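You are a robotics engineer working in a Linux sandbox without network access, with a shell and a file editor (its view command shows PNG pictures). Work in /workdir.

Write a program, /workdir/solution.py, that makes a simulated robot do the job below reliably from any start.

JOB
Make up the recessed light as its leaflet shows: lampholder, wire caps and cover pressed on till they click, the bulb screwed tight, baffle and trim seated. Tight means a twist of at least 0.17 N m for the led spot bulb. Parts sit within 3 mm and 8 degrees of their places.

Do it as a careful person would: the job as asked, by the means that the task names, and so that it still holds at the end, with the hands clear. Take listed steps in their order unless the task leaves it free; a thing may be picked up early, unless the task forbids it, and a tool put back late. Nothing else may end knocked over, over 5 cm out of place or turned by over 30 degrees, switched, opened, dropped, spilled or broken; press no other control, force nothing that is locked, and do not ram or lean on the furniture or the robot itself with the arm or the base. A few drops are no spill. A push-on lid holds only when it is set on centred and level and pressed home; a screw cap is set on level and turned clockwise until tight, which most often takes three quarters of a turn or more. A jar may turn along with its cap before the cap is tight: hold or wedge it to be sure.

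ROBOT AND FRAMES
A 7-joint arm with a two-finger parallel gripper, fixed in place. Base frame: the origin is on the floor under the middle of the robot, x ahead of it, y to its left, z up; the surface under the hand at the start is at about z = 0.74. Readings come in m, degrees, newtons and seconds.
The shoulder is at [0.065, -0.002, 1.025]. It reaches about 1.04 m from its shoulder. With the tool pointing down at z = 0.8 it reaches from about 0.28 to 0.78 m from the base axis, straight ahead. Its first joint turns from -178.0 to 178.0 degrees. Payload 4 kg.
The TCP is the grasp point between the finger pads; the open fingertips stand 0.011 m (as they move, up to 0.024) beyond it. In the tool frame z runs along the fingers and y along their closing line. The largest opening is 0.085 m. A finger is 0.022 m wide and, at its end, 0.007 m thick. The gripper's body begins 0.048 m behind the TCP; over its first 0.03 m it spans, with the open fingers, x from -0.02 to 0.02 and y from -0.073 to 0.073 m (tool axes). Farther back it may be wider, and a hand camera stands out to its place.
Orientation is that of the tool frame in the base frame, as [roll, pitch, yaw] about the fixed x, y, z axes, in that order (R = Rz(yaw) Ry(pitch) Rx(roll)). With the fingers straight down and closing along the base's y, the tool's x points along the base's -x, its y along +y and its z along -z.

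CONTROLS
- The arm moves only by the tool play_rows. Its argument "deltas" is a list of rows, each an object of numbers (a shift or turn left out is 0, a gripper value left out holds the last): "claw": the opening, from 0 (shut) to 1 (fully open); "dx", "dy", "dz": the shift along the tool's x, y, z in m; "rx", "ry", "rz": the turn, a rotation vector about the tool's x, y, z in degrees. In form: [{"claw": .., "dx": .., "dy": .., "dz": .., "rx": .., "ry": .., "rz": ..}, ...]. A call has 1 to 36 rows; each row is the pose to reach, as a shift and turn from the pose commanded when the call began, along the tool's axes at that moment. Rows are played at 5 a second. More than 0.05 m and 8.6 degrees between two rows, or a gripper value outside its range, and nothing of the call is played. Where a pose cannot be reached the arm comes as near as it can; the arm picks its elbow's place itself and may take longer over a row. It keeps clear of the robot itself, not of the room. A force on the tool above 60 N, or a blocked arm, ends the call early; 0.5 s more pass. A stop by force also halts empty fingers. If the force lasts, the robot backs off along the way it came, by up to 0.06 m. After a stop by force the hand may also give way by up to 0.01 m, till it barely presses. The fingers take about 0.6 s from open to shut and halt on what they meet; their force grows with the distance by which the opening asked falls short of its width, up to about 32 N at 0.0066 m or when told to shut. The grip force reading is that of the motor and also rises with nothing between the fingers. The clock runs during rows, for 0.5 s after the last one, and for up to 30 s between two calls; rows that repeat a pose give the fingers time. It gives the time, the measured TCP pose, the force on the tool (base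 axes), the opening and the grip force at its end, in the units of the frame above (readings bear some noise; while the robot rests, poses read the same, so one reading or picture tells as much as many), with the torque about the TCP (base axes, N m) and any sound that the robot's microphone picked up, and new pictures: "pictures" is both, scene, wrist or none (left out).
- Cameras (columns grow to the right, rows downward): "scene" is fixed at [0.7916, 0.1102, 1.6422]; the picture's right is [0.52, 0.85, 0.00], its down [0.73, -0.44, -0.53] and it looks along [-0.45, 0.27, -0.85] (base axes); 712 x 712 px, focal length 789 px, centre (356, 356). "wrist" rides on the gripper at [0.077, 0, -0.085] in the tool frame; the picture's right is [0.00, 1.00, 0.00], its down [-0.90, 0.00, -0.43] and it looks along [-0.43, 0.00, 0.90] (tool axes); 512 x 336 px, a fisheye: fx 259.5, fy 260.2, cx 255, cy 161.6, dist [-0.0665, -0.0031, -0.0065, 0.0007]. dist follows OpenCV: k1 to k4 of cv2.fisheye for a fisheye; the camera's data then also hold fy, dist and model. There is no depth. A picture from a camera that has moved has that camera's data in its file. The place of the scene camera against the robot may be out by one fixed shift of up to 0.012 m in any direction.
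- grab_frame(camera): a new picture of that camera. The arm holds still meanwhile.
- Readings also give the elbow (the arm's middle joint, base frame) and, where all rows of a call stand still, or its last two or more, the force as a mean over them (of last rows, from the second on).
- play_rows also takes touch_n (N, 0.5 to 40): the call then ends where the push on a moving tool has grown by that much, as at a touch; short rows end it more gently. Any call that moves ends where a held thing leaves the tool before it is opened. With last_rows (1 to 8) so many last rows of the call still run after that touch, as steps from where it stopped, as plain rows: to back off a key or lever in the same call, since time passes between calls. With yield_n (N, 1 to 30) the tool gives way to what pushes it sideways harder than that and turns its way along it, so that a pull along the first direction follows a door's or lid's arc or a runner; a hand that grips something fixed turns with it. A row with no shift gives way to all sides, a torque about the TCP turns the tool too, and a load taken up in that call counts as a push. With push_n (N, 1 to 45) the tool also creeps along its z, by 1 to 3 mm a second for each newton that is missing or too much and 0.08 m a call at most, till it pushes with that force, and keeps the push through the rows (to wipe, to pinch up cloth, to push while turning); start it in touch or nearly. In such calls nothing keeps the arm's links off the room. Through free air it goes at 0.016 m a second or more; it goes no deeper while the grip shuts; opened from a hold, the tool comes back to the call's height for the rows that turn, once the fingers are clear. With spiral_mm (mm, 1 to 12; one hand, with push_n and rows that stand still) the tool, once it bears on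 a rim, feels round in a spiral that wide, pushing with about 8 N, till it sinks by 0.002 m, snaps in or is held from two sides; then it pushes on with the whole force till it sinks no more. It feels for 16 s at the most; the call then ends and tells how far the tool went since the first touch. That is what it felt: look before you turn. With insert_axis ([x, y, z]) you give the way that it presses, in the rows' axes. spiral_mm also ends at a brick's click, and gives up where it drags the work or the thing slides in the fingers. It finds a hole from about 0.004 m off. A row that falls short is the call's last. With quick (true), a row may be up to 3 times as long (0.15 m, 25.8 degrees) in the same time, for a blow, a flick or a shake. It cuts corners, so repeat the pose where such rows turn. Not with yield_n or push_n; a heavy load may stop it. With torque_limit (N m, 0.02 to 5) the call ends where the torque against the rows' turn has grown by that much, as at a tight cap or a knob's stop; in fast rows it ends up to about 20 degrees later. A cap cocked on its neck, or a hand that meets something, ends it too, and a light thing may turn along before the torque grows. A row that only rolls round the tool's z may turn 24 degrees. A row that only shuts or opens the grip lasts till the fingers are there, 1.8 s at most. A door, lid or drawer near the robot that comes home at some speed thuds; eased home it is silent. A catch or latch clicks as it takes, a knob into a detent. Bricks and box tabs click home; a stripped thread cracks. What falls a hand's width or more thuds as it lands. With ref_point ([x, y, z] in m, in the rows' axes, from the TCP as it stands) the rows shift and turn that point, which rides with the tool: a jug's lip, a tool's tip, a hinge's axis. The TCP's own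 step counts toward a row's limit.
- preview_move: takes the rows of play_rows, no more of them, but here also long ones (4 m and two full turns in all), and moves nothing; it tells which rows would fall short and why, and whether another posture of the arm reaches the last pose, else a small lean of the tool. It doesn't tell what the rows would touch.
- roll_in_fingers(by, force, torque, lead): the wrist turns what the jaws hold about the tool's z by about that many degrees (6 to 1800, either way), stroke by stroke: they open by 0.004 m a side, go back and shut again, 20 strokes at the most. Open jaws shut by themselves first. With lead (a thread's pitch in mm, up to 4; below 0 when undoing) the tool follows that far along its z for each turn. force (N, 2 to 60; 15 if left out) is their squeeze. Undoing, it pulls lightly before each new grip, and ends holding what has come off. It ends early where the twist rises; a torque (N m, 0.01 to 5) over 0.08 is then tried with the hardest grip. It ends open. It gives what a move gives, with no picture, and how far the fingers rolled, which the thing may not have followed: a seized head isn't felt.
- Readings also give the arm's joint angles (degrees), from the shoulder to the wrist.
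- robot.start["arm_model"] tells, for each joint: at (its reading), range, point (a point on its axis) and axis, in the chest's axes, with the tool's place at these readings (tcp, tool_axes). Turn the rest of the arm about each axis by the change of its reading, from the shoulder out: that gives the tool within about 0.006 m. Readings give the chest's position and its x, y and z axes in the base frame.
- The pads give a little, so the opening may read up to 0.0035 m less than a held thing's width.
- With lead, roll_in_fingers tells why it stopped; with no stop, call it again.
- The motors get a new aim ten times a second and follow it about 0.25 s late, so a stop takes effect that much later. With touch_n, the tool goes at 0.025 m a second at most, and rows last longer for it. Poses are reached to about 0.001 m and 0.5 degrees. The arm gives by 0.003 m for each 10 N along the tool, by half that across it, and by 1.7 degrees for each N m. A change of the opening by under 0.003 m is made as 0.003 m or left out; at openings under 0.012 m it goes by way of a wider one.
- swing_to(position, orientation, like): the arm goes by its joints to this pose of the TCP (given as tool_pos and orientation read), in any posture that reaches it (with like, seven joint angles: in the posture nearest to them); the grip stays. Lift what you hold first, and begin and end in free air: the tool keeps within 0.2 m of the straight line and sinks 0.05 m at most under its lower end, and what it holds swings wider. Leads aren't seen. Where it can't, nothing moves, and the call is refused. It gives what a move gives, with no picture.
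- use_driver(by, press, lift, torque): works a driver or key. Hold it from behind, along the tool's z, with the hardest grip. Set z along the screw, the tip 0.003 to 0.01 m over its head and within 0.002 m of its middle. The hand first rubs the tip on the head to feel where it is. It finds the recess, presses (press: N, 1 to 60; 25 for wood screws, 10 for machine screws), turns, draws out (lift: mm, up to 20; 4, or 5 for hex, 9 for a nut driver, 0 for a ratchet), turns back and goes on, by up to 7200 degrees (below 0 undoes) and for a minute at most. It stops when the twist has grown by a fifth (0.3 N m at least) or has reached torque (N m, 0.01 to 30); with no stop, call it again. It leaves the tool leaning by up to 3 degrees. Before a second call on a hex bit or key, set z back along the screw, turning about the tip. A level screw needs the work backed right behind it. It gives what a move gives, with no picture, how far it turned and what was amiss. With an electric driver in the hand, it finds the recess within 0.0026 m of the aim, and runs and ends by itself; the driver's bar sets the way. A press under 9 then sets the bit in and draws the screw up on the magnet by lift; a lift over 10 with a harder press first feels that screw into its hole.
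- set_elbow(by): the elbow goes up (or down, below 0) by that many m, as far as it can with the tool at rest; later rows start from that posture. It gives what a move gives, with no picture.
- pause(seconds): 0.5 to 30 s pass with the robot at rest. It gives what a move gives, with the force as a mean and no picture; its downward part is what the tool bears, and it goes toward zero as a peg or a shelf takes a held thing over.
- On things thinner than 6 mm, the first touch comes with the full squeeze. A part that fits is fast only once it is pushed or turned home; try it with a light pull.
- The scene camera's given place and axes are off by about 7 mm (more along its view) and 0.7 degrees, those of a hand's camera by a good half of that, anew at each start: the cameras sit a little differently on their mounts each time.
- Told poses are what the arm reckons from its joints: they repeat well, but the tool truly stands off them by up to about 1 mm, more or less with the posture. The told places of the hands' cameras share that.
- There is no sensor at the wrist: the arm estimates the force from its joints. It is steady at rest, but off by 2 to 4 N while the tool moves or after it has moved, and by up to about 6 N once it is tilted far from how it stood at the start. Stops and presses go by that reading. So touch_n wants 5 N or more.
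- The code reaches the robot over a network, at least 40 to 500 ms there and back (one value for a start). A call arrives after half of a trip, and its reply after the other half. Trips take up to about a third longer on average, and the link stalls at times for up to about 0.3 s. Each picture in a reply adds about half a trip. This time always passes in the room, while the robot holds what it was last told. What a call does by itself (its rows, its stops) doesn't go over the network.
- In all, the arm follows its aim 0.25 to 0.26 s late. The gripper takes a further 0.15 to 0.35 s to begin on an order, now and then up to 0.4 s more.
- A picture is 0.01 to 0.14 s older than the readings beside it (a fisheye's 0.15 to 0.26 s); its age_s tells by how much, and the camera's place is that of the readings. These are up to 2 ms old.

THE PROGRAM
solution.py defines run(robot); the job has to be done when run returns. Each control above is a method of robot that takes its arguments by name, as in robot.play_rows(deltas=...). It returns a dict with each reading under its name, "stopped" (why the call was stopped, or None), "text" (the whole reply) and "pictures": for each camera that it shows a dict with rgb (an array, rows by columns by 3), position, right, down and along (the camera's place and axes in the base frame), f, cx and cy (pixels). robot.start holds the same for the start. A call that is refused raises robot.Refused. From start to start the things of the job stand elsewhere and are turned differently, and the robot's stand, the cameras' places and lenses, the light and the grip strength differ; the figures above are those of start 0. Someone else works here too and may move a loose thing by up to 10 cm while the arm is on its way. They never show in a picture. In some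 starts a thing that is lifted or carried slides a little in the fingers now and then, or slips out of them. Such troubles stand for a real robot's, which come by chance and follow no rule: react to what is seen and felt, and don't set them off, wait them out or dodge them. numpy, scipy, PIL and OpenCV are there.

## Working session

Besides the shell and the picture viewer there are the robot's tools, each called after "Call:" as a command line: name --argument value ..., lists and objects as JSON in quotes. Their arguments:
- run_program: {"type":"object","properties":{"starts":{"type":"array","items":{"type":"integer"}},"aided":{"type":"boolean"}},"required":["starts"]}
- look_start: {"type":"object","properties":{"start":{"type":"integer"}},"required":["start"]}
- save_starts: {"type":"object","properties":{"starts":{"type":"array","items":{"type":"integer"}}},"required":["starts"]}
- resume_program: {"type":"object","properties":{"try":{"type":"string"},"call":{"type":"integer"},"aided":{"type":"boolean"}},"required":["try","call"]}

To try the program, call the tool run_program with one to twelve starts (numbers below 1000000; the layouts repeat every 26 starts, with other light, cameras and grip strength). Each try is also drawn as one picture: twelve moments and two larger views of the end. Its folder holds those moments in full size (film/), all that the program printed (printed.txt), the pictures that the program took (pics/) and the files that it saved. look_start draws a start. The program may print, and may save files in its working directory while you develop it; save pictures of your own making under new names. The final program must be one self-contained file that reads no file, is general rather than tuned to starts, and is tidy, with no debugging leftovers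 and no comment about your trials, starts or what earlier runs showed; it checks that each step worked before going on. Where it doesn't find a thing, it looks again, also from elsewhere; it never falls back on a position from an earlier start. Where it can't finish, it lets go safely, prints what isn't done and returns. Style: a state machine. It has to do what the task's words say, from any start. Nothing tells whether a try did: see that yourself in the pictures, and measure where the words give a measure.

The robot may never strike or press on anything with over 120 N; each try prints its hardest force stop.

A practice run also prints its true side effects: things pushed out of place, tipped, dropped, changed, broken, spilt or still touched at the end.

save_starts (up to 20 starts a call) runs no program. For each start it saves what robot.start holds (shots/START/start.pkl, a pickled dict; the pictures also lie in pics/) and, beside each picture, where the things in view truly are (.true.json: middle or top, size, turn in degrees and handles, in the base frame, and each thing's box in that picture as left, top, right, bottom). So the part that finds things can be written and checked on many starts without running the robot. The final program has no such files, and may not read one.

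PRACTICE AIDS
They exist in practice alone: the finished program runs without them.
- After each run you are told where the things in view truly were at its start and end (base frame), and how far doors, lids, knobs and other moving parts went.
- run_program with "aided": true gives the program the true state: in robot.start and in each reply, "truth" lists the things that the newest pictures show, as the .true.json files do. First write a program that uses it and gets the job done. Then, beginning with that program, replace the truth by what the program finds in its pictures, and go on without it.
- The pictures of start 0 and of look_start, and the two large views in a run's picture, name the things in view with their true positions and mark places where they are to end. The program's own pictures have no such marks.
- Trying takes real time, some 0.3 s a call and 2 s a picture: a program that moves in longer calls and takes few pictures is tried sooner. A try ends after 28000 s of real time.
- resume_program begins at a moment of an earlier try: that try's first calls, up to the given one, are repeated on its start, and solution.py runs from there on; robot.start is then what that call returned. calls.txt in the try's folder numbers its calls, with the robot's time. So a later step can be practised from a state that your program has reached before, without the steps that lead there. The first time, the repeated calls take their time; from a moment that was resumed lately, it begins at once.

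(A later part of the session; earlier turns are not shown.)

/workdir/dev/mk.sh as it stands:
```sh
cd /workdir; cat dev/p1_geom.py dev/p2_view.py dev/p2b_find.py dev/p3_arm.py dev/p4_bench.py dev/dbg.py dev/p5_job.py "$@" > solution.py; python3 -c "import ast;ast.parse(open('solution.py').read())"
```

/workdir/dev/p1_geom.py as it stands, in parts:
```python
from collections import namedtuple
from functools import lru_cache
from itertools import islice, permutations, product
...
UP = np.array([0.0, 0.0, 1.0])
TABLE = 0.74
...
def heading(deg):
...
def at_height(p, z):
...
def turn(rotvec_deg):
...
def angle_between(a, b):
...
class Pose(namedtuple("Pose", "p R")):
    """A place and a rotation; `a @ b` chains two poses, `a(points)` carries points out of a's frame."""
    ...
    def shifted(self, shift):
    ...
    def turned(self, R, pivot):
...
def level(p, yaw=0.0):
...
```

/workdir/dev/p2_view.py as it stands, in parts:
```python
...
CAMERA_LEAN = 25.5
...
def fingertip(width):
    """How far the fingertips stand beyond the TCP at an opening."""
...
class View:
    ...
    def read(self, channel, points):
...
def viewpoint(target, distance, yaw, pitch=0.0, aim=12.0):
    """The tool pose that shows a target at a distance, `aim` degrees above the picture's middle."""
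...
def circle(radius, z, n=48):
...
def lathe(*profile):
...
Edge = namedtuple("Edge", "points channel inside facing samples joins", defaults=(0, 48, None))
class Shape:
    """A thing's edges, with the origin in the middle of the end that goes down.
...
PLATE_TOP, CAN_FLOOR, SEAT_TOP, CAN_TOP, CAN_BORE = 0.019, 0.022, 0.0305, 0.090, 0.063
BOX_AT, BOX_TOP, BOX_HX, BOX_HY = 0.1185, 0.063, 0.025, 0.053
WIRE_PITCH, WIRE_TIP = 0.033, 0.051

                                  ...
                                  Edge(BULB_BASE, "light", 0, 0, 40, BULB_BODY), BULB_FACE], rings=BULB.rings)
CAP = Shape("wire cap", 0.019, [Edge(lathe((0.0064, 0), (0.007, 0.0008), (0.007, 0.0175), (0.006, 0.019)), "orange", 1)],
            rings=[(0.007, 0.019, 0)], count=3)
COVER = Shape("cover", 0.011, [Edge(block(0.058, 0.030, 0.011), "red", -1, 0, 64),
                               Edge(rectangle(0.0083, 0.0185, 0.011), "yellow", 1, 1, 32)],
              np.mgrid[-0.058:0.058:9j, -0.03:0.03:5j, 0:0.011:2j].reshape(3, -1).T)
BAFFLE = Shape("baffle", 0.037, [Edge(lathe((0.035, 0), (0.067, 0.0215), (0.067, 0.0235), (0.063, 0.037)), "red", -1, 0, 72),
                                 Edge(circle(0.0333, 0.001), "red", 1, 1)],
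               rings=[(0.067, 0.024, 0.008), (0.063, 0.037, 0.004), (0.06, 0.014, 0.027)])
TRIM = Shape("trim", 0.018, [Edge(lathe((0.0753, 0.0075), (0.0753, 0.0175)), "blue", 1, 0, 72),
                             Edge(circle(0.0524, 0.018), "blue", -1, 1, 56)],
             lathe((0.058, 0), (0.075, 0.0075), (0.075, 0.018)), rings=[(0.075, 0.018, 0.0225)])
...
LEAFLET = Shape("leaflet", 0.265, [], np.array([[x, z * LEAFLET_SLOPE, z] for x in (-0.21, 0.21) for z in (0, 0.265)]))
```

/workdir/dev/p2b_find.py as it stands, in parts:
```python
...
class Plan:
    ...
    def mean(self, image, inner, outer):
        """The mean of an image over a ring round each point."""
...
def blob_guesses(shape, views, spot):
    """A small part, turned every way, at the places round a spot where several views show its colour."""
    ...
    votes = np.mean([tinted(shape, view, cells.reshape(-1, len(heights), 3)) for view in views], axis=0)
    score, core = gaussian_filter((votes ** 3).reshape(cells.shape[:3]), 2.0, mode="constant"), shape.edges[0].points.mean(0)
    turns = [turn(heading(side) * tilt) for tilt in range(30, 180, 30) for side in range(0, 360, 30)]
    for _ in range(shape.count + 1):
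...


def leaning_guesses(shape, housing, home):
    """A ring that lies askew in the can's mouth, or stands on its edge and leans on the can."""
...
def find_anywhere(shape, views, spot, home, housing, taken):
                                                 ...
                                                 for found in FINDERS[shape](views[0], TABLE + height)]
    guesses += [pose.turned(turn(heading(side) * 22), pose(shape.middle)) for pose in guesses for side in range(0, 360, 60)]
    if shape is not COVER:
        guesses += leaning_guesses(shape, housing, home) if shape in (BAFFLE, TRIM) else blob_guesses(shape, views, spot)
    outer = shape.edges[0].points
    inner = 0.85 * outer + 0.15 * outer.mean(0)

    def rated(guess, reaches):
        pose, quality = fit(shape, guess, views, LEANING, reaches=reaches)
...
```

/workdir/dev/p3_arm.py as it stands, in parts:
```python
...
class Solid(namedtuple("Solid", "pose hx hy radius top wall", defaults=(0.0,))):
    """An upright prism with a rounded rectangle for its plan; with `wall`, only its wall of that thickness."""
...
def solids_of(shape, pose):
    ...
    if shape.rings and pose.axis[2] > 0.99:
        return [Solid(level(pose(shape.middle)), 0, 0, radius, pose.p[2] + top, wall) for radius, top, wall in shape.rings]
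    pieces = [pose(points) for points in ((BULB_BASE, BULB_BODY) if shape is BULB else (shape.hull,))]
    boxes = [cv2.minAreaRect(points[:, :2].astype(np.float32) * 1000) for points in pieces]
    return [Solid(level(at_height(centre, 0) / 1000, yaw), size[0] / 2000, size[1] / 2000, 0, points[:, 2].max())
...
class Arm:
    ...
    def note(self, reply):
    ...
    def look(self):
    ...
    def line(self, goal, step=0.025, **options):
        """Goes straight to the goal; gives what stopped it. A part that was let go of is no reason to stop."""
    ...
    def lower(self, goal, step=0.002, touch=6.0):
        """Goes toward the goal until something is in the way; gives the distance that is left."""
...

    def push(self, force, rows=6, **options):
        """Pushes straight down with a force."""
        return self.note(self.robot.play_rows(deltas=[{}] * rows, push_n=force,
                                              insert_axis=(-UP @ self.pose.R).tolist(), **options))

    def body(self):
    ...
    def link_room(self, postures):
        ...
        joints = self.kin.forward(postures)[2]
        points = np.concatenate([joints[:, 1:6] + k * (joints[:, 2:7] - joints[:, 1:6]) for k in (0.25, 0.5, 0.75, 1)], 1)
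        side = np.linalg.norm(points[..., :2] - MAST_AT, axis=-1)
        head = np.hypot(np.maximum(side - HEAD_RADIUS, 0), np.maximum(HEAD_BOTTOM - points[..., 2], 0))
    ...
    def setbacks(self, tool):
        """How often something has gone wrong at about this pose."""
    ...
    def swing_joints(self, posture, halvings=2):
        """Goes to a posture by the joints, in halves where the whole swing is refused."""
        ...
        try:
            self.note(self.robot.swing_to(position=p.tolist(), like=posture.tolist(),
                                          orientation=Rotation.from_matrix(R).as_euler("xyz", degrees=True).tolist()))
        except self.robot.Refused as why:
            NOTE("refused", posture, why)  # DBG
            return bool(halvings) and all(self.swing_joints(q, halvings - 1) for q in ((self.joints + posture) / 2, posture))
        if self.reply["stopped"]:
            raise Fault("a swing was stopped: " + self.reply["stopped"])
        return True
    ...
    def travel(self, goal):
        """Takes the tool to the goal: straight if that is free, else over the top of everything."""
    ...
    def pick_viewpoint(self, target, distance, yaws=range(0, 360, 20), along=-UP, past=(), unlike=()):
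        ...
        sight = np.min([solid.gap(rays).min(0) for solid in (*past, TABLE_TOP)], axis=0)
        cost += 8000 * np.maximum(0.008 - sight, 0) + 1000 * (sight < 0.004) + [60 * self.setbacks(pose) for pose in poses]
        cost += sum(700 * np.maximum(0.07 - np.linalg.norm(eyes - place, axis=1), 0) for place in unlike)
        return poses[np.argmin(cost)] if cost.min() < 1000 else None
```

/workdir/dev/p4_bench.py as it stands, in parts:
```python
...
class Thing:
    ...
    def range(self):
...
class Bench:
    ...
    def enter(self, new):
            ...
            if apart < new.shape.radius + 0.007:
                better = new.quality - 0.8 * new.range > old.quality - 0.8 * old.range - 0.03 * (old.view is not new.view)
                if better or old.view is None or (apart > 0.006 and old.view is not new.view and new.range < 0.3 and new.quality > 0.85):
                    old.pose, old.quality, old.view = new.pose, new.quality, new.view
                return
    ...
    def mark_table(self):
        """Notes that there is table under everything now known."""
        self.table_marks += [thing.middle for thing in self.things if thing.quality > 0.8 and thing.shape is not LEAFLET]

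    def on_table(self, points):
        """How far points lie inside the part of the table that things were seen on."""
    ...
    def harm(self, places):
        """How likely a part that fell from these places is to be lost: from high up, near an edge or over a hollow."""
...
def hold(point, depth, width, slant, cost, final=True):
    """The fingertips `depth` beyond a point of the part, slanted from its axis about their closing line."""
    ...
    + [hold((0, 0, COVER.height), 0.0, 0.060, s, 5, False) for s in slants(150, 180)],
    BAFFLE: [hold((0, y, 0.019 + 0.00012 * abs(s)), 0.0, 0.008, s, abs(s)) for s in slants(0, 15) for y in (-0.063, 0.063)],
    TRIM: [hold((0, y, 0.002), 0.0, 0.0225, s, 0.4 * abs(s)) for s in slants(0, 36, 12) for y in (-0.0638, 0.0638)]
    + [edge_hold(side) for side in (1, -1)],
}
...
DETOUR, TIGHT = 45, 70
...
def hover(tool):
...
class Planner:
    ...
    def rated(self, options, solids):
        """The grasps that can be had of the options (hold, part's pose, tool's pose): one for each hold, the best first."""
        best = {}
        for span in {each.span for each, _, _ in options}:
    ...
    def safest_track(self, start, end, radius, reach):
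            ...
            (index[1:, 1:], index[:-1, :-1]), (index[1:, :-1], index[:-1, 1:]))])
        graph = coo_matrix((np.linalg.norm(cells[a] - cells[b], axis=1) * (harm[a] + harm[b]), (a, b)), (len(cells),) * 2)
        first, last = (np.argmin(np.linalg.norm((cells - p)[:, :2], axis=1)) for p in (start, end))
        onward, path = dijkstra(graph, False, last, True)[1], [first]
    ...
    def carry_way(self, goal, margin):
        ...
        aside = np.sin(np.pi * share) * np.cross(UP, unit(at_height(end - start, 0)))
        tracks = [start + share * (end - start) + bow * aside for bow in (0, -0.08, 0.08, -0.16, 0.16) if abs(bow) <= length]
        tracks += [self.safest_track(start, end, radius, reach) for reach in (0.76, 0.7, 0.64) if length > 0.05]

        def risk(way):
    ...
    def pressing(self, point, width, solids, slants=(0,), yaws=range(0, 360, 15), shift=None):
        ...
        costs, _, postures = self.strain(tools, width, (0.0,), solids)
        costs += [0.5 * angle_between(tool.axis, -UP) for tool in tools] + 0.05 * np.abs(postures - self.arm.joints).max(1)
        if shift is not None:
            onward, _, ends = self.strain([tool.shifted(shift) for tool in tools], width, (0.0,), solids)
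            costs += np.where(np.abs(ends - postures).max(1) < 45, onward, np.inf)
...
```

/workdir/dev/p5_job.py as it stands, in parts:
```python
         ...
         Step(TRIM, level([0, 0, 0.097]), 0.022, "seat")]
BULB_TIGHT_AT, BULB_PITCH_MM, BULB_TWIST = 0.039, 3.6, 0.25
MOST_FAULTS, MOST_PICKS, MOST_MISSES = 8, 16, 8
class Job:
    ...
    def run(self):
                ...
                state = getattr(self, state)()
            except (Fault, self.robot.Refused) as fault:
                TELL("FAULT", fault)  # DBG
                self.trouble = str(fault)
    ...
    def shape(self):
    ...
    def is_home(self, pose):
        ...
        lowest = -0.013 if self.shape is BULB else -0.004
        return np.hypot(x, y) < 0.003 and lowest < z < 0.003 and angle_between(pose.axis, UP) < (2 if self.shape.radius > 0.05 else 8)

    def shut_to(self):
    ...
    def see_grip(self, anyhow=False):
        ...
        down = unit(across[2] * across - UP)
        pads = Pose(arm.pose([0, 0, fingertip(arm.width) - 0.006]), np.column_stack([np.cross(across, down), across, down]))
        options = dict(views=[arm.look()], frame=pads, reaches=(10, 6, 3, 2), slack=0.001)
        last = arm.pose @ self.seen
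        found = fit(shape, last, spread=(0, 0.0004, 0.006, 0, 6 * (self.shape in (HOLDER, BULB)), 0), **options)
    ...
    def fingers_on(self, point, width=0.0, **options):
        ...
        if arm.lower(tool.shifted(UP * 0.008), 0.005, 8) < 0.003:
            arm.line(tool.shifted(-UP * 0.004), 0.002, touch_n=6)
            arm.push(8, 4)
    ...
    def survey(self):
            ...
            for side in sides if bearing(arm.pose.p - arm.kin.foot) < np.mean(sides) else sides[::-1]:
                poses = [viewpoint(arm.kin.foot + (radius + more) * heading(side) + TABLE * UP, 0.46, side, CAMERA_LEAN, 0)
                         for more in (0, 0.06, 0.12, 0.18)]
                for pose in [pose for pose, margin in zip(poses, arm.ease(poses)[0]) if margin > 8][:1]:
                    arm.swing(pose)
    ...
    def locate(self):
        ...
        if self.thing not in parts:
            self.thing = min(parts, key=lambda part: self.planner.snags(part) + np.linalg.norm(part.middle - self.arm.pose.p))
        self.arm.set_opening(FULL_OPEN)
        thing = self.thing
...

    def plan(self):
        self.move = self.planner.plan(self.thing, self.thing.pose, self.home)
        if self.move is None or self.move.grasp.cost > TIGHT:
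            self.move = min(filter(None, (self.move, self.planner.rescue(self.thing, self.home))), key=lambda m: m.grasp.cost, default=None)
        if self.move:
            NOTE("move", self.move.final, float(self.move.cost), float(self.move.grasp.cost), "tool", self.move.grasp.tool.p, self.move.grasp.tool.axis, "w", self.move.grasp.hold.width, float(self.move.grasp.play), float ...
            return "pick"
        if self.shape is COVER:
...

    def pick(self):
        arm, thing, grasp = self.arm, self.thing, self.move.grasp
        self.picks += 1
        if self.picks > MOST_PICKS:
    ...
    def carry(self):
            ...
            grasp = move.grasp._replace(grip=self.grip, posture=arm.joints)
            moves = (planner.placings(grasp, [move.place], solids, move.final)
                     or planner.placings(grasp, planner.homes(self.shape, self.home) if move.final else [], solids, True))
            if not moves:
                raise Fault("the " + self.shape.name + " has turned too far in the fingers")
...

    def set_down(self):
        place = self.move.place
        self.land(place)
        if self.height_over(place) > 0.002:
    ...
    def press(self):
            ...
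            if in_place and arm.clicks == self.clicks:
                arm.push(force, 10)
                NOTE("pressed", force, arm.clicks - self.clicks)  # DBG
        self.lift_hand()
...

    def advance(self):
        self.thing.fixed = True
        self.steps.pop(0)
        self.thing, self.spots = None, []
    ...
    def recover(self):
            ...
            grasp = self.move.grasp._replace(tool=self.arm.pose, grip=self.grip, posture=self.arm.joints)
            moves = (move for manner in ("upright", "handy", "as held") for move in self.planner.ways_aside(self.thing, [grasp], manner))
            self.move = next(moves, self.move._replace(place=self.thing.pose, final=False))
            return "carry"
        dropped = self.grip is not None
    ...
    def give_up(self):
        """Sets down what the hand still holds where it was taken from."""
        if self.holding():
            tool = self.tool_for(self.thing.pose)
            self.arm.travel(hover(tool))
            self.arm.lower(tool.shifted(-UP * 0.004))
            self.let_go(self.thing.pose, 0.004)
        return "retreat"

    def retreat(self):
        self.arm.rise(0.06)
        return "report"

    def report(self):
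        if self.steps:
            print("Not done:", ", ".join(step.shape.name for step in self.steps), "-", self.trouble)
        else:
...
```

```bash
cd /workdir; ls -d runs/045*; for d in runs/045*; do if grep -q "did not click" $d/log.txt; then echo $d; F=$d; fi; done; grep -n -A16 "==== cap press" $F/log.txt | cut -c1-250 | head -130
```

```text
runs/045_start162
runs/045_start167
runs/045_start168
runs/045_start169
runs/045_start170
runs/045_start171
runs/045_start172
runs/045_start173
runs/045_start174
runs/045_start175
runs/045_start176
runs/045_start179
runs/045_start174
405:==== cap press
406-t: 514.0 | p: [0.4351 0.3943 0.8684] | o: [-179.8 -0.1 45.0] | force: [-1.1 0.0 0.1] | torque: [0.0 -0.2 -0.03] | width: 0.018 | q: [45.4 41.0 -1.3 80.6 0.8 58.3 -1.8]
407-t: 515.4 | p: [0.4352 0.3943 0.8684] | o: [-179.8 -0.1 45.0] | force: [-1.1 0.0 0.2] | torque: [-0.01 -0.21 -0.03] | width: 0.0 | q: [45.4 41.0 -1.3 80.5 0.8 58.3 -1.8]
408-t: 517.8 | p: [0.4356 0.395 0.8313] | o: [-179.8 -0.1 45.0] | force: [-0.1 0.3 0.9] | torque: [-0.03 0.02 0.12] | width: 0.0 | q: [45.4 44.0 -1.4 82.5 0.9 53.4 -1.9]
409-t: 519.7 | p: [0.4358 0.3953 0.8243] | o: [179.7 0.2 45.0] | force: [0.1 0.4 2.0] | torque: [-0.08 0.25 0.09] | width: 0.0 | q: [45.8 44.7 -1.1 82.5 1.3 53.0 -2.4] | stopped in row 7: TOUCH
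410-t: 521.1 | p: [0.436 0.3955 0.8242] | o: [179.7 0.1 45.0] | force: [-1.1 -0.9 8.2] | torque: [-0.14 0.28 0.1] | width: 0.0 | q: [45.8 44.8 -1.1 82.5 1.3 52.9 -2.4]
411-## proud 0.7000 0
412-t: 523.7 | p: [0.436 0.3958 0.8239] | o: [179.7 0.0 45.0] | force: [-4.0 -4.0 20.1] | torque: [-0.23 0.36 0.1] | width: 0.0 | q: [45.8 44.8 -1.1 82.4 1.3 52.9 -2.4]
413-## pressed 20 0
414-t: 526.3 | p: [0.4364 0.3957 0.8229] | o: [179.7 0.0 45.1] | force: [-6.8 -7.3 33.0] | torque: [-0.39 0.49 0.16] | width: 0.0 | q: [45.8 45.0 -1.1 82.4 1.3 52.7 -2.4] | heard: snap
415-## pressed 32 1
416-t: 528.1 | p: [0.4361 0.3956 0.85] | o: [179.7 0.1 45.0] | force: [-0.6 0.2 0.5] | torque: [-0.01 -0.11 -0.11] | width: 0.0 | q: [45.7 42.7 -1.3 81.1 1.4 56.3 -2.4]
417-t: 529.2 | p: [0.4359 0.3964 0.8671] | o: [179.7 0.1 45.0] | force: [-1.2 0.1 -0.6] | torque: [-0.21 -0.27 0.03] | width: 0.0 | q: [45.7 41.5 -1.4 79.9 1.4 58.8 -2.5]
418-==== cap advance
419-==== cap locate
420-t: 530.8 | p: [0.4358 0.3962 0.8668] | o: [179.7 0.1 45.0] | force: [-1.2 0.1 -0.5] | torque: [-0.22 -0.28 0.02] | width: 0.0851 | q: [45.7 41.5 -1.4 79.9 1.4 58.8 -2.5]
421-t: 533.9 | p: [0.538 0.1725 0.7986] | o: [-180.0 -12.3 40.3] | force: [-0.8 0.0 1.2] | torque: [-0.04 -0.06 0.12] | width: 0.0851 | q: [11.7 38.8 -7.4 105.2 -0.4 24.9 23.6]
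--
589:==== cap press
590-t: 725.5 | p: [0.4825 0.4416 0.8682] | o: [179.7 0.0 45.5] | force: [-0.6 0.7 -0.2] | torque: [-0.05 0.07 0.05] | width: 0.018 | q: [41.1 50.4 -11.5 62.4 9.8 68.2 -6.7]
591-t: 726.6 | p: [0.4824 0.4416 0.8682] | o: [179.7 0.0 45.5] | force: [-0.6 0.8 -0.1] | torque: [-0.05 0.09 0.04] | width: 0.0 | q: [41.1 50.4 -11.5 62.4 9.8 68.2 -6.7]
592-t: 729.0 | p: [0.4823 0.4416 0.8319] | o: [179.7 0.0 45.0] | force: [-0.9 0.6 0.2] | torque: [-0.11 -0.05 0.06] | width: 0.0 | q: [41.2 52.6 -11.0 64.9 10.1 63.4 -7.5]
593-t: 731.3 | p: [0.4822 0.4419 0.8244] | o: [-179.8 -0.2 45.0] | force: [-1.3 -0.1 0.7] | torque: [0.06 -0.12 0.12] | width: 0.0 | q: [40.9 53.0 -11.2 65.6 9.9 62.1 -7.3] | stopped in row 8: TOUCH
594-t: 732.7 | p: [0.4822 0.4422 0.8242] | o: [-179.8 -0.3 45.0] | force: [-3.3 -2.3 8.9] | torque: [-0.02 -0.04 0.1] | width: 0.0 | q: [40.9 53.1 -11.2 65.5 9.9 62.0 -7.3]
595-## proud 0.7000 0
596-t: 735.2 | p: [0.4822 0.4422 0.823] | o: [-179.8 -0.3 45.0] | force: [-5.9 -5.0 19.9] | torque: [-0.18 0.12 0.1] | width: 0.0 | q: [41.0 53.2 -11.1 65.6 9.9 61.9 -7.3] | heard: snap
597-## pressed 20 1
598-t: 737.0 | p: [0.4822 0.4423 0.8554] | o: [-179.8 -0.3 45.0] | force: [-0.7 -0.1 -0.1] | torque: [0.07 -0.02 0.03] | width: 0.0 | q: [40.9 51.0 -11.4 63.7 9.4 66.0 -6.9]
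599-t: 738.2 | p: [0.4824 0.442 0.8678] | o: [-179.8 -0.2 45.0] | force: [-0.8 -0.6 0.3] | torque: [0.0 -0.06 -0.04] | width: 0.0 | q: [40.9 50.2 -11.5 62.9 9.3 67.5 -6.8]
600-==== cap advance
601-==== cap locate
602-t: 739.8 | p: [0.4824 0.4419 0.8676] | o: [-179.8 -0.2 45.0] | force: [-0.8 -0.7 0.3] | torque: [0.02 -0.06 -0.05] | width: 0.0851 | q: [40.9 50.2 -11.5 62.8 9.3 67.5 -6.8]
603-t: 742.6 | p: [0.6358 0.2959 0.7983] | o: [-180.0 -12.2 20.0] | force: [-1.3 0.2 -0.2] | torque: [-0.1 -0.17 0.04] | width: 0.0851 | q: [25.8 51.6 -4.0 74.7 7.3 41.8 -12.9]
604-## pic v091_cap_locate.pkl
605-==== cap measure
--
714:==== cap press
715-t: 869.7 | p: [0.4578 0.4181 0.8685] | o: [179.9 -0.1 -44.9] | force: [-0.4 0.0 -0.5] | torque: [0.03 -0.06 -0.03] | width: 0.018 | q: [52.7 45.3 12.3 72.4 -9.6 63.4 -84.5]
716-t: 870.9 | p: [0.4578 0.4182 0.8685] | o: [179.9 -0.1 -44.9] | force: [-0.4 0.0 -0.5] | torque: [0.01 -0.07 -0.04] | width: 0.0 | q: [52.7 45.3 12.3 72.4 -9.6 63.4 -84.5]
717-t: 873.3 | p: [0.459 0.4189 0.8317] | o: [179.9 -0.1 -44.9] | force: [-1.2 1.5 0.4] | torque: [-0.04 -0.15 0.03] | width: 0.0 | q: [52.5 48.0 11.9 74.3 -10.2 58.8 -84.0]
718-t: 875.5 | p: [0.4595 0.4183 0.8246] | o: [-179.9 0.4 -45.4] | force: [-1.6 0.4 0.2] | torque: [0.1 -0.14 0.1] | width: 0.0 | q: [52.1 48.4 11.6 75.0 -10.7 57.6 -83.9] | stopped in row 8: TOUCH
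719-t: 876.9 | p: [0.4598 0.4184 0.8243] | o: [-179.8 0.4 -45.4] | force: [-3.7 -2.0 9.3] | torque: [0.01 -0.06 0.1] | width: 0.0 | q: [52.0 48.4 11.6 75.0 -10.8 57.5 -83.8]
720-## proud 0.8000 0
721-t: 879.6 | p: [0.4605 0.4189 0.8236] | o: [-179.6 0.4 -45.4] | force: [-4.8 -3.7 19.5] | torque: [-0.05 0.01 0.12] | width: 0.0 | q: [52.0 48.5 11.6 75.0 -10.8 57.2 -83.8]
722-## pressed 20 0
723-t: 882.1 | p: [0.461 0.4197 0.8223] | o: [-179.4 0.5 -45.4] | force: [-7.2 -5.6 32.1] | torque: [-0.06 0.11 0.09] | width: 0.0 | q: [51.9 48.6 11.5 75.1 -10.9 56.8 -83.7]
724-## pressed 32 0
725-t: 884.7 | p: [0.4611 0.4197 0.8221] | o: [-179.3 0.6 -45.4] | force: [-10.6 -9.2 44.6] | torque: [-0.15 0.21 0.11] | width: 0.0 | q: [51.9 48.7 11.4 75.1 -11.0 56.7 -83.6]
726-## pressed 45 0
727-t: 886.5 | p: [0.4597 0.4188 0.8381] | o: [-179.9 0.4 -45.4] | force: [-0.6 0.9 -0.5] | torque: [-0.19 -0.06 0.01] | width: 0.0 | q: [52.2 47.4 11.8 74.2 -10.6 59.3 -84.1]
728-t: 887.9 | p: [0.4602 0.4185 0.8672] | o: [-179.4 0.7 -45.4] | force: [-1.0 0.6 -0.3] | torque: [-0.01 -0.2 -0.01] | width: 0.0 | q: [52.1 45.0 12.0 73.1 -10.3 62.3 -84.2]
729-## !! FAULT the wire cap did not click home
730-==== cap recover
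--
749:==== cap press
750-t: 922.3 | p: [0.4964 0.3526 0.9309] | o: [-180.0 -39.9 120.4] | force: [0.0 1.9 0.0] | torque: [-0.11 0.06 0.24] | width: 0.0851 | q: [16.7 44.5 -3.3 75.5 -38.6 73.3 117.1]
751-t: 925.1 | p: [0.4592 0.418 0.9258] | o: [179.9 -0.2 150.1] | force: [-2.0 -0.1 0.6] | torque: [0.1 -0.24 0.03] | width: 0.0851 | q: [45.7 41.9 -0.8 67.2 0.3 70.9 103.7]
752-t: 926.5 | p: [0.4589 0.418 0.8685] | o: [-179.8 0.2 150.1] | force: [-1.4 0.9 0.5] | torque: [-0.04 -0.07 0.04] | width: 0.0851 | q: [45.7 45.3 -1.2 71.7 1.1 63.1 103.0]
753-t: 928.1 | p: [0.4588 0.418 0.8685] | o: [-179.8 0.2 150.1] | force: [-1.5 0.8 0.6] | torque: [-0.04 -0.1 0.05] | width: 0.0 | q: [45.7 45.3 -1.2 71.8 1.1 63.1 103.0]
754-t: 930.5 | p: [0.4592 0.4185 0.8313] | o: [-179.8 0.1 150.1] | force: [-0.6 0.2 -0.7] | torque: [0.01 0.0 0.07] | width: 0.0 | q: [45.6 48.0 -1.5 73.9 1.5 58.3 102.7]
755-t: 932.5 | p: [0.4589 0.4186 0.8226] | o: [180.0 -0.1 149.8] | force: [-1.2 -0.1 2.3] | torque: [0.04 -0.14 0.04] | width: 0.0 | q: [45.3 48.5 -1.7 74.5 1.4 57.0 102.6] | stopped in row 7: TOUCH
756-t: 933.9 | p: [0.4593 0.4189 0.8225] | o: [179.9 -0.1 149.8] | force: [-2.1 -1.1 7.5] | torque: [0.04 -0.13 0.03] | width: 0.0 | q: [45.3 48.6 -1.8 74.5 1.5 56.9 102.5]
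757-## proud -1.0000 0
758-t: 936.5 | p: [0.4601 0.4196 0.8227] | o: [179.7 0.0 149.7] | force: [-3.9 -3.7 19.7] | torque: [-0.07 -0.03 0.06] | width: 0.0 | q: [45.2 48.6 -1.8 74.4 1.6 56.8 102.4]
759-## pressed 20 0
760-t: 939.1 | p: [0.4601 0.4196 0.8225] | o: [179.5 0.0 149.8] | force: [-6.0 -5.6 31.4] | torque: [-0.08 0.07 0.08] | width: 0.0 | q: [45.1 48.6 -2.0 74.7 1.6 56.3 102.5]
761-## pressed 32 0
762-t: 941.6 | p: [0.4601 0.4196 0.8223] | o: [179.4 -0.1 149.8] | force: [-9.7 -9.5 45.3] | torque: [-0.19 0.19 0.05] | width: 0.0 | q: [45.0 48.6 -2.1 74.7 1.7 56.2 102.4]
763-## pressed 45 0
764-t: 943.4 | p: [0.4591 0.4183 0.8379] | o: [180.0 -0.1 149.8] | force: [0.0 0.4 -0.4] | torque: [0.02 0.04 -0.05] | width: 0.0 | q: [44.8 47.4 -2.6 73.8 2.1 58.8 102.1]
765-t: 944.8 | p: [0.4599 0.4193 0.8678] | o: [179.3 -0.3 149.8] | force: [-1.5 0.3 -0.7] | torque: [0.02 -0.23 -0.09] | width: 0.0 | q: [44.4 45.1 -3.1 72.5 2.0 61.9 102.3]
--
783:==== cap press
784-t: 966.6 | p: [0.4584 0.4192 0.8693] | o: [179.8 0.1 150.1] | force: [-0.3 -0.6 -1.1] | torque: [0.2 -0.06 0.04] | width: 0.0851 | q: [45.2 45.1 -2.2 72.1 1.8 62.6 102.6]
785-t: 968.2 | p: [0.4589 0.419 0.8691] | o: [179.8 0.0 150.1] | force: [-0.6 -0.6 -1.3] | torque: [0.19 -0.09 0.04] | width: 0.0 | q: [45.1 45.1 -2.2 72.1 1.8 62.6 102.6]
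786-t: 970.6 | p: [0.4584 0.4184 0.8315] | o: [179.8 0.0 150.1] | force: [-1.5 0.1 0.4] | torque: [0.09 -0.22 0.04] | width: 0.0 | q: [45.6 47.6 -1.2 74.6 1.0 57.5 103.1]
787-t: 972.9 | p: [0.4592 0.4178 0.8226] | o: [-179.9 -0.2 150.1] | force: [-1.4 -0.4 2.6] | torque: [0.12 -0.16 0.04] | width: 0.0 | q: [45.3 48.6 -1.4 74.5 1.0 57.2 103.3] | stopped in row 8: TOUCH
788-t: 974.3 | p: [0.4597 0.4185 0.8222] | o: [-180.0 -0.2 150.1] | force: [-2.0 -0.9 8.0] | torque: [0.07 -0.1 0.04] | width: 0.0 | q: [45.3 48.6 -1.5 74.4 1.1 57.0 103.3]
789-## proud -1.3000 0
790-t: 976.8 | p: [0.4608 0.419 0.8217] | o: [179.7 -0.2 150.1] | force: [-3.8 -2.5 19.7] | torque: [-0.02 -0.02 0.05] | width: 0.0 | q: [45.2 48.7 -1.6 74.4 1.1 56.7 103.3]
791-## pressed 20 0
792-t: 979.4 | p: [0.4608 0.419 0.8215] | o: [179.6 -0.2 150.1] | force: [-6.8 -5.3 32.1] | torque: [-0.08 0.01 0.04] | width: 0.0 | q: [45.1 48.7 -1.7 74.6 1.2 56.4 103.2] | heard: snap
793-## pressed 32 1
794-t: 981.2 | p: [0.4594 0.4172 0.8466] | o: [-179.9 -0.2 150.1] | force: [-1.3 0.2 -0.4] | torque: [0.06 -0.04 -0.02] | width: 0.0 | q: [44.9 46.8 -2.2 73.3 1.6 60.2 102.9]
795-t: 982.4 | p: [0.461 0.4188 0.8672] | o: [179.5 -0.3 150.1] | force: [-1.1 1.7 -0.7] | torque: [-0.15 -0.08 0.03] | width: 0.0 | q: [44.6 45.3 -2.5 72.0 1.6 62.3 103.0]
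796-==== cap advance
797-==== cover locate
798-t: 984.0 | p: [0.4605 0.4192 0.8668] | o: [179.6 -0.3 150.1] | force: [-1.0 1.1 0.2] | torque: [-0.11 -0.01 0.08] | width: 0.0851 | q: [44.6 45.3 -2.6 72.1 1.6 62.3 102.9]
799-t: 986.4 | p: [0.5451 0.2469 0.8462] | o: [179.7 -12.0 140.2] | force: [-1.5 1.5 0.1] | torque: [-0.19 -0.02 -0.04] | width: 0.0851 | q: [17.6 46.7 -6.1 75.4 -6.9 63.7 121.5]
```

```bash
cd /workdir; cat > /tmp/ed.py <<'EOF'
import sys
def sub(f, a, b):
    p = f"/workdir/dev/{f}.py"; s = open(p).read()
    assert s.count(a) == 1, (f, s.count(a), a[:70])
    open(p, "w").write(s.replace(a, b))

sub("p1_geom", "from collections import namedtuple\n", '''"""Makes up a recessed light: lampholder, bulb, three wire caps, cover, baffle and trim, in the leaflet's order.

The parts are found by fitting their outlines to pictures of the hand's camera. Each one is taken, carried low,
lowered into its place by feel and made fast there; a click, the rise of the twist or a touch shows that it is.
`Job` is the state machine that does so. A state that fails raises `Fault`, and the step begins anew from a look.
"""
from collections import namedtuple
''')

# p2_view
sub("p2_view", "BOX_AT, BOX_TOP, BOX_HX, BOX_HY = 0.1185,", "BOX_AT, BOX_TOP, BOX_HX, BOX_HY = 0.118,")
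sub("p2_view", "WIRE_PITCH, WIRE_TIP = 0.033,", "WIRE_PITCH, WIRE_TIP = 0.0328,")
sub("p2_view", '''CAP = Shape("wire cap", 0.019, [Edge(lathe((0.0064, 0), (0.007, 0.0008), (0.007, 0.0175), (0.006, 0.019)), "orange", 1)],
            rings=[(0.007, 0.019, 0)], count=3)''', '''CAP_BODY = lathe((0.0064, 0), (0.007, 0.0008), (0.007, 0.0175), (0.006, 0.019))
CAP = Shape("wire cap", 0.019, [Edge(CAP_BODY, "orange", 1)], rings=[(0.007, 0.019, 0)], count=3)''')
sub("p2_view", '''BAFFLE = Shape("baffle", 0.037, [Edge(lathe((0.035, 0), (0.067, 0.0215), (0.067, 0.0235), (0.063, 0.037)), "red", -1, 0, 72),
                                 Edge(circle(0.0333, 0.001), "red", 1, 1)],''', '''BAFFLE_BODY = lathe((0.035, 0), (0.067, 0.0215), (0.067, 0.0235), (0.063, 0.037))
BAFFLE = Shape("baffle", 0.037, [Edge(BAFFLE_BODY, "red", -1, 0, 72), Edge(circle(0.0333, 0.001), "red", 1, 1)],''')

# p2b_find
sub("p2b_find", '''    score, core = gaussian_filter((votes ** 3).reshape(cells.shape[:3]), 2.0, mode="constant"), shape.edges[0].points.mean(0)
''', '''    score = gaussian_filter((votes ** 3).reshape(cells.shape[:3]), 2.0, mode="constant")
    core = shape.edges[0].points.mean(0)
''')
sub("p2b_find", '''    guesses += [pose.turned(turn(heading(side) * 22), pose(shape.middle)) for pose in guesses for side in range(0, 360, 60)]
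    if shape is not COVER:
        guesses += leaning_guesses(shape, housing, home) if shape in (BAFFLE, TRIM) else blob_guesses(shape, views, spot)
''', '''    guesses += [pose.turned(turn(heading(side) * 22), pose(shape.middle))
                for pose in guesses for side in range(0, 360, 60)]
    if shape in (BAFFLE, TRIM):
        guesses += leaning_guesses(shape, housing, home)
    elif shape is not COVER:
        guesses += blob_guesses(shape, views, spot)
''')

# p3_arm
sub("p3_arm", '''        return [Solid(level(pose(shape.middle)), 0, 0, radius, pose.p[2] + top, wall) for radius, top, wall in shape.rings]
''', '''        return [Solid(level(pose(shape.middle)), 0, 0, radius, pose.p[2] + top, wall)
                for radius, top, wall in shape.rings]
''')
sub("p3_arm", '''        points = np.concatenate([joints[:, 1:6] + k * (joints[:, 2:7] - joints[:, 1:6]) for k in (0.25, 0.5, 0.75, 1)], 1)
''', '''        points = np.hstack([(1 - k) * joints[:, 1:6] + k * joints[:, 2:7] for k in (0.25, 0.5, 0.75, 1)])
''')
sub("p3_arm", '''        try:
            self.note(self.robot.swing_to(position=p.tolist(), like=posture.tolist(),
                                          orientation=Rotation.from_matrix(R).as_euler("xyz", degrees=True).tolist()))
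        except self.robot.Refused as why:
            NOTE("refused", posture, why)  # DBG
            return bool(halvings) and all(self.swing_joints(q, halvings - 1) for q in ((self.joints + posture) / 2, posture))
''', '''        angles = Rotation.from_matrix(R).as_euler("xyz", degrees=True)
        try:
            self.note(self.robot.swing_to(position=p.tolist(), orientation=angles.tolist(), like=posture.tolist()))
        except self.robot.Refused:
            NOTE("refused", posture)  # DBG
            halves = ((self.joints + posture) / 2, posture)
            return halvings > 0 and all(self.swing_joints(half, halvings - 1) for half in halves)
''')
sub("p3_arm", '''        cost += 8000 * np.maximum(0.008 - sight, 0) + 1000 * (sight < 0.004) + [60 * self.setbacks(pose) for pose in poses]
''', '''        cost += 8000 * np.maximum(0.008 - sight, 0) + 1000 * (sight < 0.004)
        cost += [60 * self.setbacks(pose) for pose in poses]
''')
sub("p3_arm", '''    def push(self, force, rows=6, **options):
        """Pushes straight down with a force."""
        return self.note(self.robot.play_rows(deltas=[{}] * rows, push_n=force,
                                              insert_axis=(-UP @ self.pose.R).tolist(), **options))
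''', '''    def push(self, force, rows=6, give=0.0, **options):
        """Pushes straight down with a force, giving way to the sideways force by `give` m for each N."""
        row = dict(zip(("dx", "dy", "dz"), (give * at_height(self.force, 0) @ self.pose.R).tolist()))
        return self.note(self.robot.play_rows(deltas=[row] * rows, push_n=force,
                                              insert_axis=(-UP @ self.pose.R).tolist(), **options))
''')

# p4_bench
sub("p4_bench", '''                better = new.quality - 0.8 * new.range > old.quality - 0.8 * old.range - 0.03 * (old.view is not new.view)
                if better or old.view is None or (apart > 0.006 and old.view is not new.view and new.range < 0.3 and new.quality > 0.85):
''', '''                newer = old.view is not new.view
                better = new.quality - 0.8 * new.range > old.quality - 0.8 * old.range - 0.03 * newer
                moved = newer and apart > 0.006 and new.range < 0.3 and new.quality > 0.85
                if better or moved or old.view is None:
''')
sub("p4_bench", '''        self.table_marks += [thing.middle for thing in self.things if thing.quality > 0.8 and thing.shape is not LEAFLET]
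''', '''        self.table_marks += [thing.middle for thing in self.things
                             if thing.quality > 0.8 and thing.shape is not LEAFLET]
''')
sub("p4_bench", '''    BAFFLE: [hold((0, y, 0.019 + 0.00012 * abs(s)), 0.0, 0.008, s, abs(s)) for s in slants(0, 15) for y in (-0.063, 0.063)],
''', '''    BAFFLE: [hold((0, y, 0.019 + 0.00012 * abs(s)), 0.0, 0.008, s, abs(s))
             for s in slants(0, 15) for y in (-0.063, 0.063)],
''')
sub("p4_bench", '''        """The grasps that can be had of the options (hold, part's pose, tool's pose): one for each hold, the best first."""
''', '''        """Of the options (hold, part's pose, tool's pose), the best grasp for each hold, the best first."""
''')
sub("p4_bench", '''        graph = coo_matrix((np.linalg.norm(cells[a] - cells[b], axis=1) * (harm[a] + harm[b]), (a, b)), (len(cells),) * 2)
''', '''        weights = np.linalg.norm(cells[a] - cells[b], axis=1) * (harm[a] + harm[b])
        graph = coo_matrix((weights, (a, b)), (len(cells), len(cells)))
''')
sub("p4_bench", '''        tracks = [start + share * (end - start) + bow * aside for bow in (0, -0.08, 0.08, -0.16, 0.16) if abs(bow) <= length]
''', '''        tracks = [start + share * (end - start) + bow * aside
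                  for bow in (0, -0.08, 0.08, -0.16, 0.16) if abs(bow) <= length]
''')
sub("p4_bench", '''        costs += [0.5 * angle_between(tool.axis, -UP) for tool in tools] + 0.05 * np.abs(postures - self.arm.joints).max(1)
''', '''        costs += [0.5 * angle_between(tool.axis, -UP) for tool in tools]
        costs += 0.05 * np.abs(postures - self.arm.joints).max(1)
''')

# p5_job
sub("p5_job", "0.039, 3.6, 0.25", "0.039, 3.6, 0.4")
sub("p5_job", '''        return np.hypot(x, y) < 0.003 and lowest < z < 0.003 and angle_between(pose.axis, UP) < (2 if self.shape.radius > 0.05 else 8)
''', '''        most_tilt = 2 if self.shape.radius > 0.05 else 8
        return np.hypot(x, y) < 0.003 and lowest < z < 0.003 and angle_between(pose.axis, UP) < most_tilt
''')
sub("p5_job", '''        pads = Pose(arm.pose([0, 0, fingertip(arm.width) - 0.006]), np.column_stack([np.cross(across, down), across, down]))
''', '''        pads = Pose(arm.pose([0, 0, fingertip(arm.width) - 0.006]),
                    np.column_stack([np.cross(across, down), across, down]))
''')
sub("p5_job", '''                poses = [viewpoint(arm.kin.foot + (radius + more) * heading(side) + TABLE * UP, 0.46, side, CAMERA_LEAN, 0)
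                         for more in (0, 0.06, 0.12, 0.18)]
''', '''                targets = [arm.kin.foot + (radius + k) * heading(side) + TABLE * UP for k in (0, 0.06, 0.12, 0.18)]
                poses = [viewpoint(target, 0.46, side, CAMERA_LEAN, 0) for target in targets]
''')
sub("p5_job", '''            self.thing = min(parts, key=lambda part: self.planner.snags(part) + np.linalg.norm(part.middle - self.arm.pose.p))
''', '''            costs = [self.planner.snags(part) + np.linalg.norm(part.middle - self.arm.pose.p) for part in parts]
            self.thing = parts[np.argmin(costs)]
''')
sub("p5_job", '''    def plan(self):
        self.move = self.planner.plan(self.thing, self.thing.pose, self.home)
        if self.move is None or self.move.grasp.cost > TIGHT:
            self.move = min(filter(None, (self.move, self.planner.rescue(self.thing, self.home))), key=lambda m: m.grasp.cost, default=None)
''', '''    def plan(self):
        """Chooses the part's next move: home, or first to a spot where it can be taken better."""
        self.move = self.planner.plan(self.thing, self.thing.pose, self.home)
        if self.move is None or self.move.grasp.cost > TIGHT:
            moves = filter(None, (self.move, self.planner.rescue(self.thing, self.home)))
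            self.move = min(moves, key=lambda move: move.grasp.cost, default=None)
''')
sub("p5_job", '''    def pick(self):
''', '''    def pick(self):
        """Sees that the part is still there, takes it and checks the opening of the fingers."""
''')
sub("p5_job", '''            moves = (planner.placings(grasp, [move.place], solids, move.final)
                     or planner.placings(grasp, planner.homes(self.shape, self.home) if move.final else [], solids, True))
''', '''            moves = planner.placings(grasp, [move.place], solids, move.final)
            if not moves and move.final:
                moves = planner.placings(grasp, planner.homes(self.shape, self.home), solids, True)
''')
sub("p5_job", '''    def set_down(self):
''', '''    def set_down(self):
        """Puts the part down on the table, to take it anew."""
''')
sub("p5_job", '''            moves = (move for manner in ("upright", "handy", "as held") for move in self.planner.ways_aside(self.thing, [grasp], manner))
''', '''            moves = (move for manner in ("upright", "handy", "as held")
                     for move in self.planner.ways_aside(self.thing, [grasp], manner))
''')
sub("p5_job", "arm.push(force, 10)\n", "arm.push(force, 10, give=0.00015)\n")
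sub("p5_job", "arm.line(tool.shifted(-UP * 0.004), 0.002, touch_n=6)", "arm.line(tool.shifted(-UP * 0.004), 0.0012, touch_n=6)")
sub("p5_job", '''    def advance(self):
''', '''    def advance(self):
        """Goes on to the leaflet's next step."""
''')
sub("p5_job", '''        """Sets down what the hand still holds where it was taken from."""
        if self.holding():
            tool = self.tool_for(self.thing.pose)
            self.arm.travel(hover(tool))
            self.arm.lower(tool.shifted(-UP * 0.004))
            self.let_go(self.thing.pose, 0.004)
        return "retreat"

    def retreat(self):
''', '''        """Sets down what the hand still holds: where it was taken from, failing that on whatever is below it."""
        arm = self.arm
        if self.holding():
            if self.faults <= MOST_FAULTS + 1:
                arm.travel(hover(self.tool_for(self.thing.pose)))
            arm.lower(arm.pose.shifted(UP * (TABLE - 0.004 - arm.pose(arm.body())[:, 2].min())))
            self.let_go(arm.pose @ self.grip, 0.004)
        return "retreat"

    def retreat(self):
        """Takes the hand clear of everything."""
''')
sub("p5_job", '''    def report(self):
''', '''    def report(self):
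        """Tells how the job stands. No state follows."""
''')
sub("p5_job", "            except (Fault, self.robot.Refused) as fault:\n", "            except (Fault, self.robot.Refused, ValueError) as fault:\n")
EOF
python3 /tmp/ed.py && sh dev/mk.sh
cat > dev/final.sh <<'EOF'
cd /workdir; cat dev/p1_geom.py dev/p2_view.py dev/p2b_find.py dev/p3_arm.py dev/p4_bench.py | grep -v '# DBG$' > solution.py
printf '\n' >> solution.py; grep -v '# DBG$' dev/p5_job.py >> solution.py
python3 -c "import ast;ast.parse(open('solution.py').read())"
EOF
for f in p1_geom p2_view p2b_find p3_arm p4_bench p5_job; do awk -v f=$f 'length>120 && !/# DBG$/ {print f":"NR": "length}' dev/$f.py; done; grep -n "ValueError\|argmin\|argmax" dev/p5_job.py
```

```text
37:            except (Fault, self.robot.Refused, ValueError) as fault:
273:            self.thing = parts[np.argmin(costs)]
```

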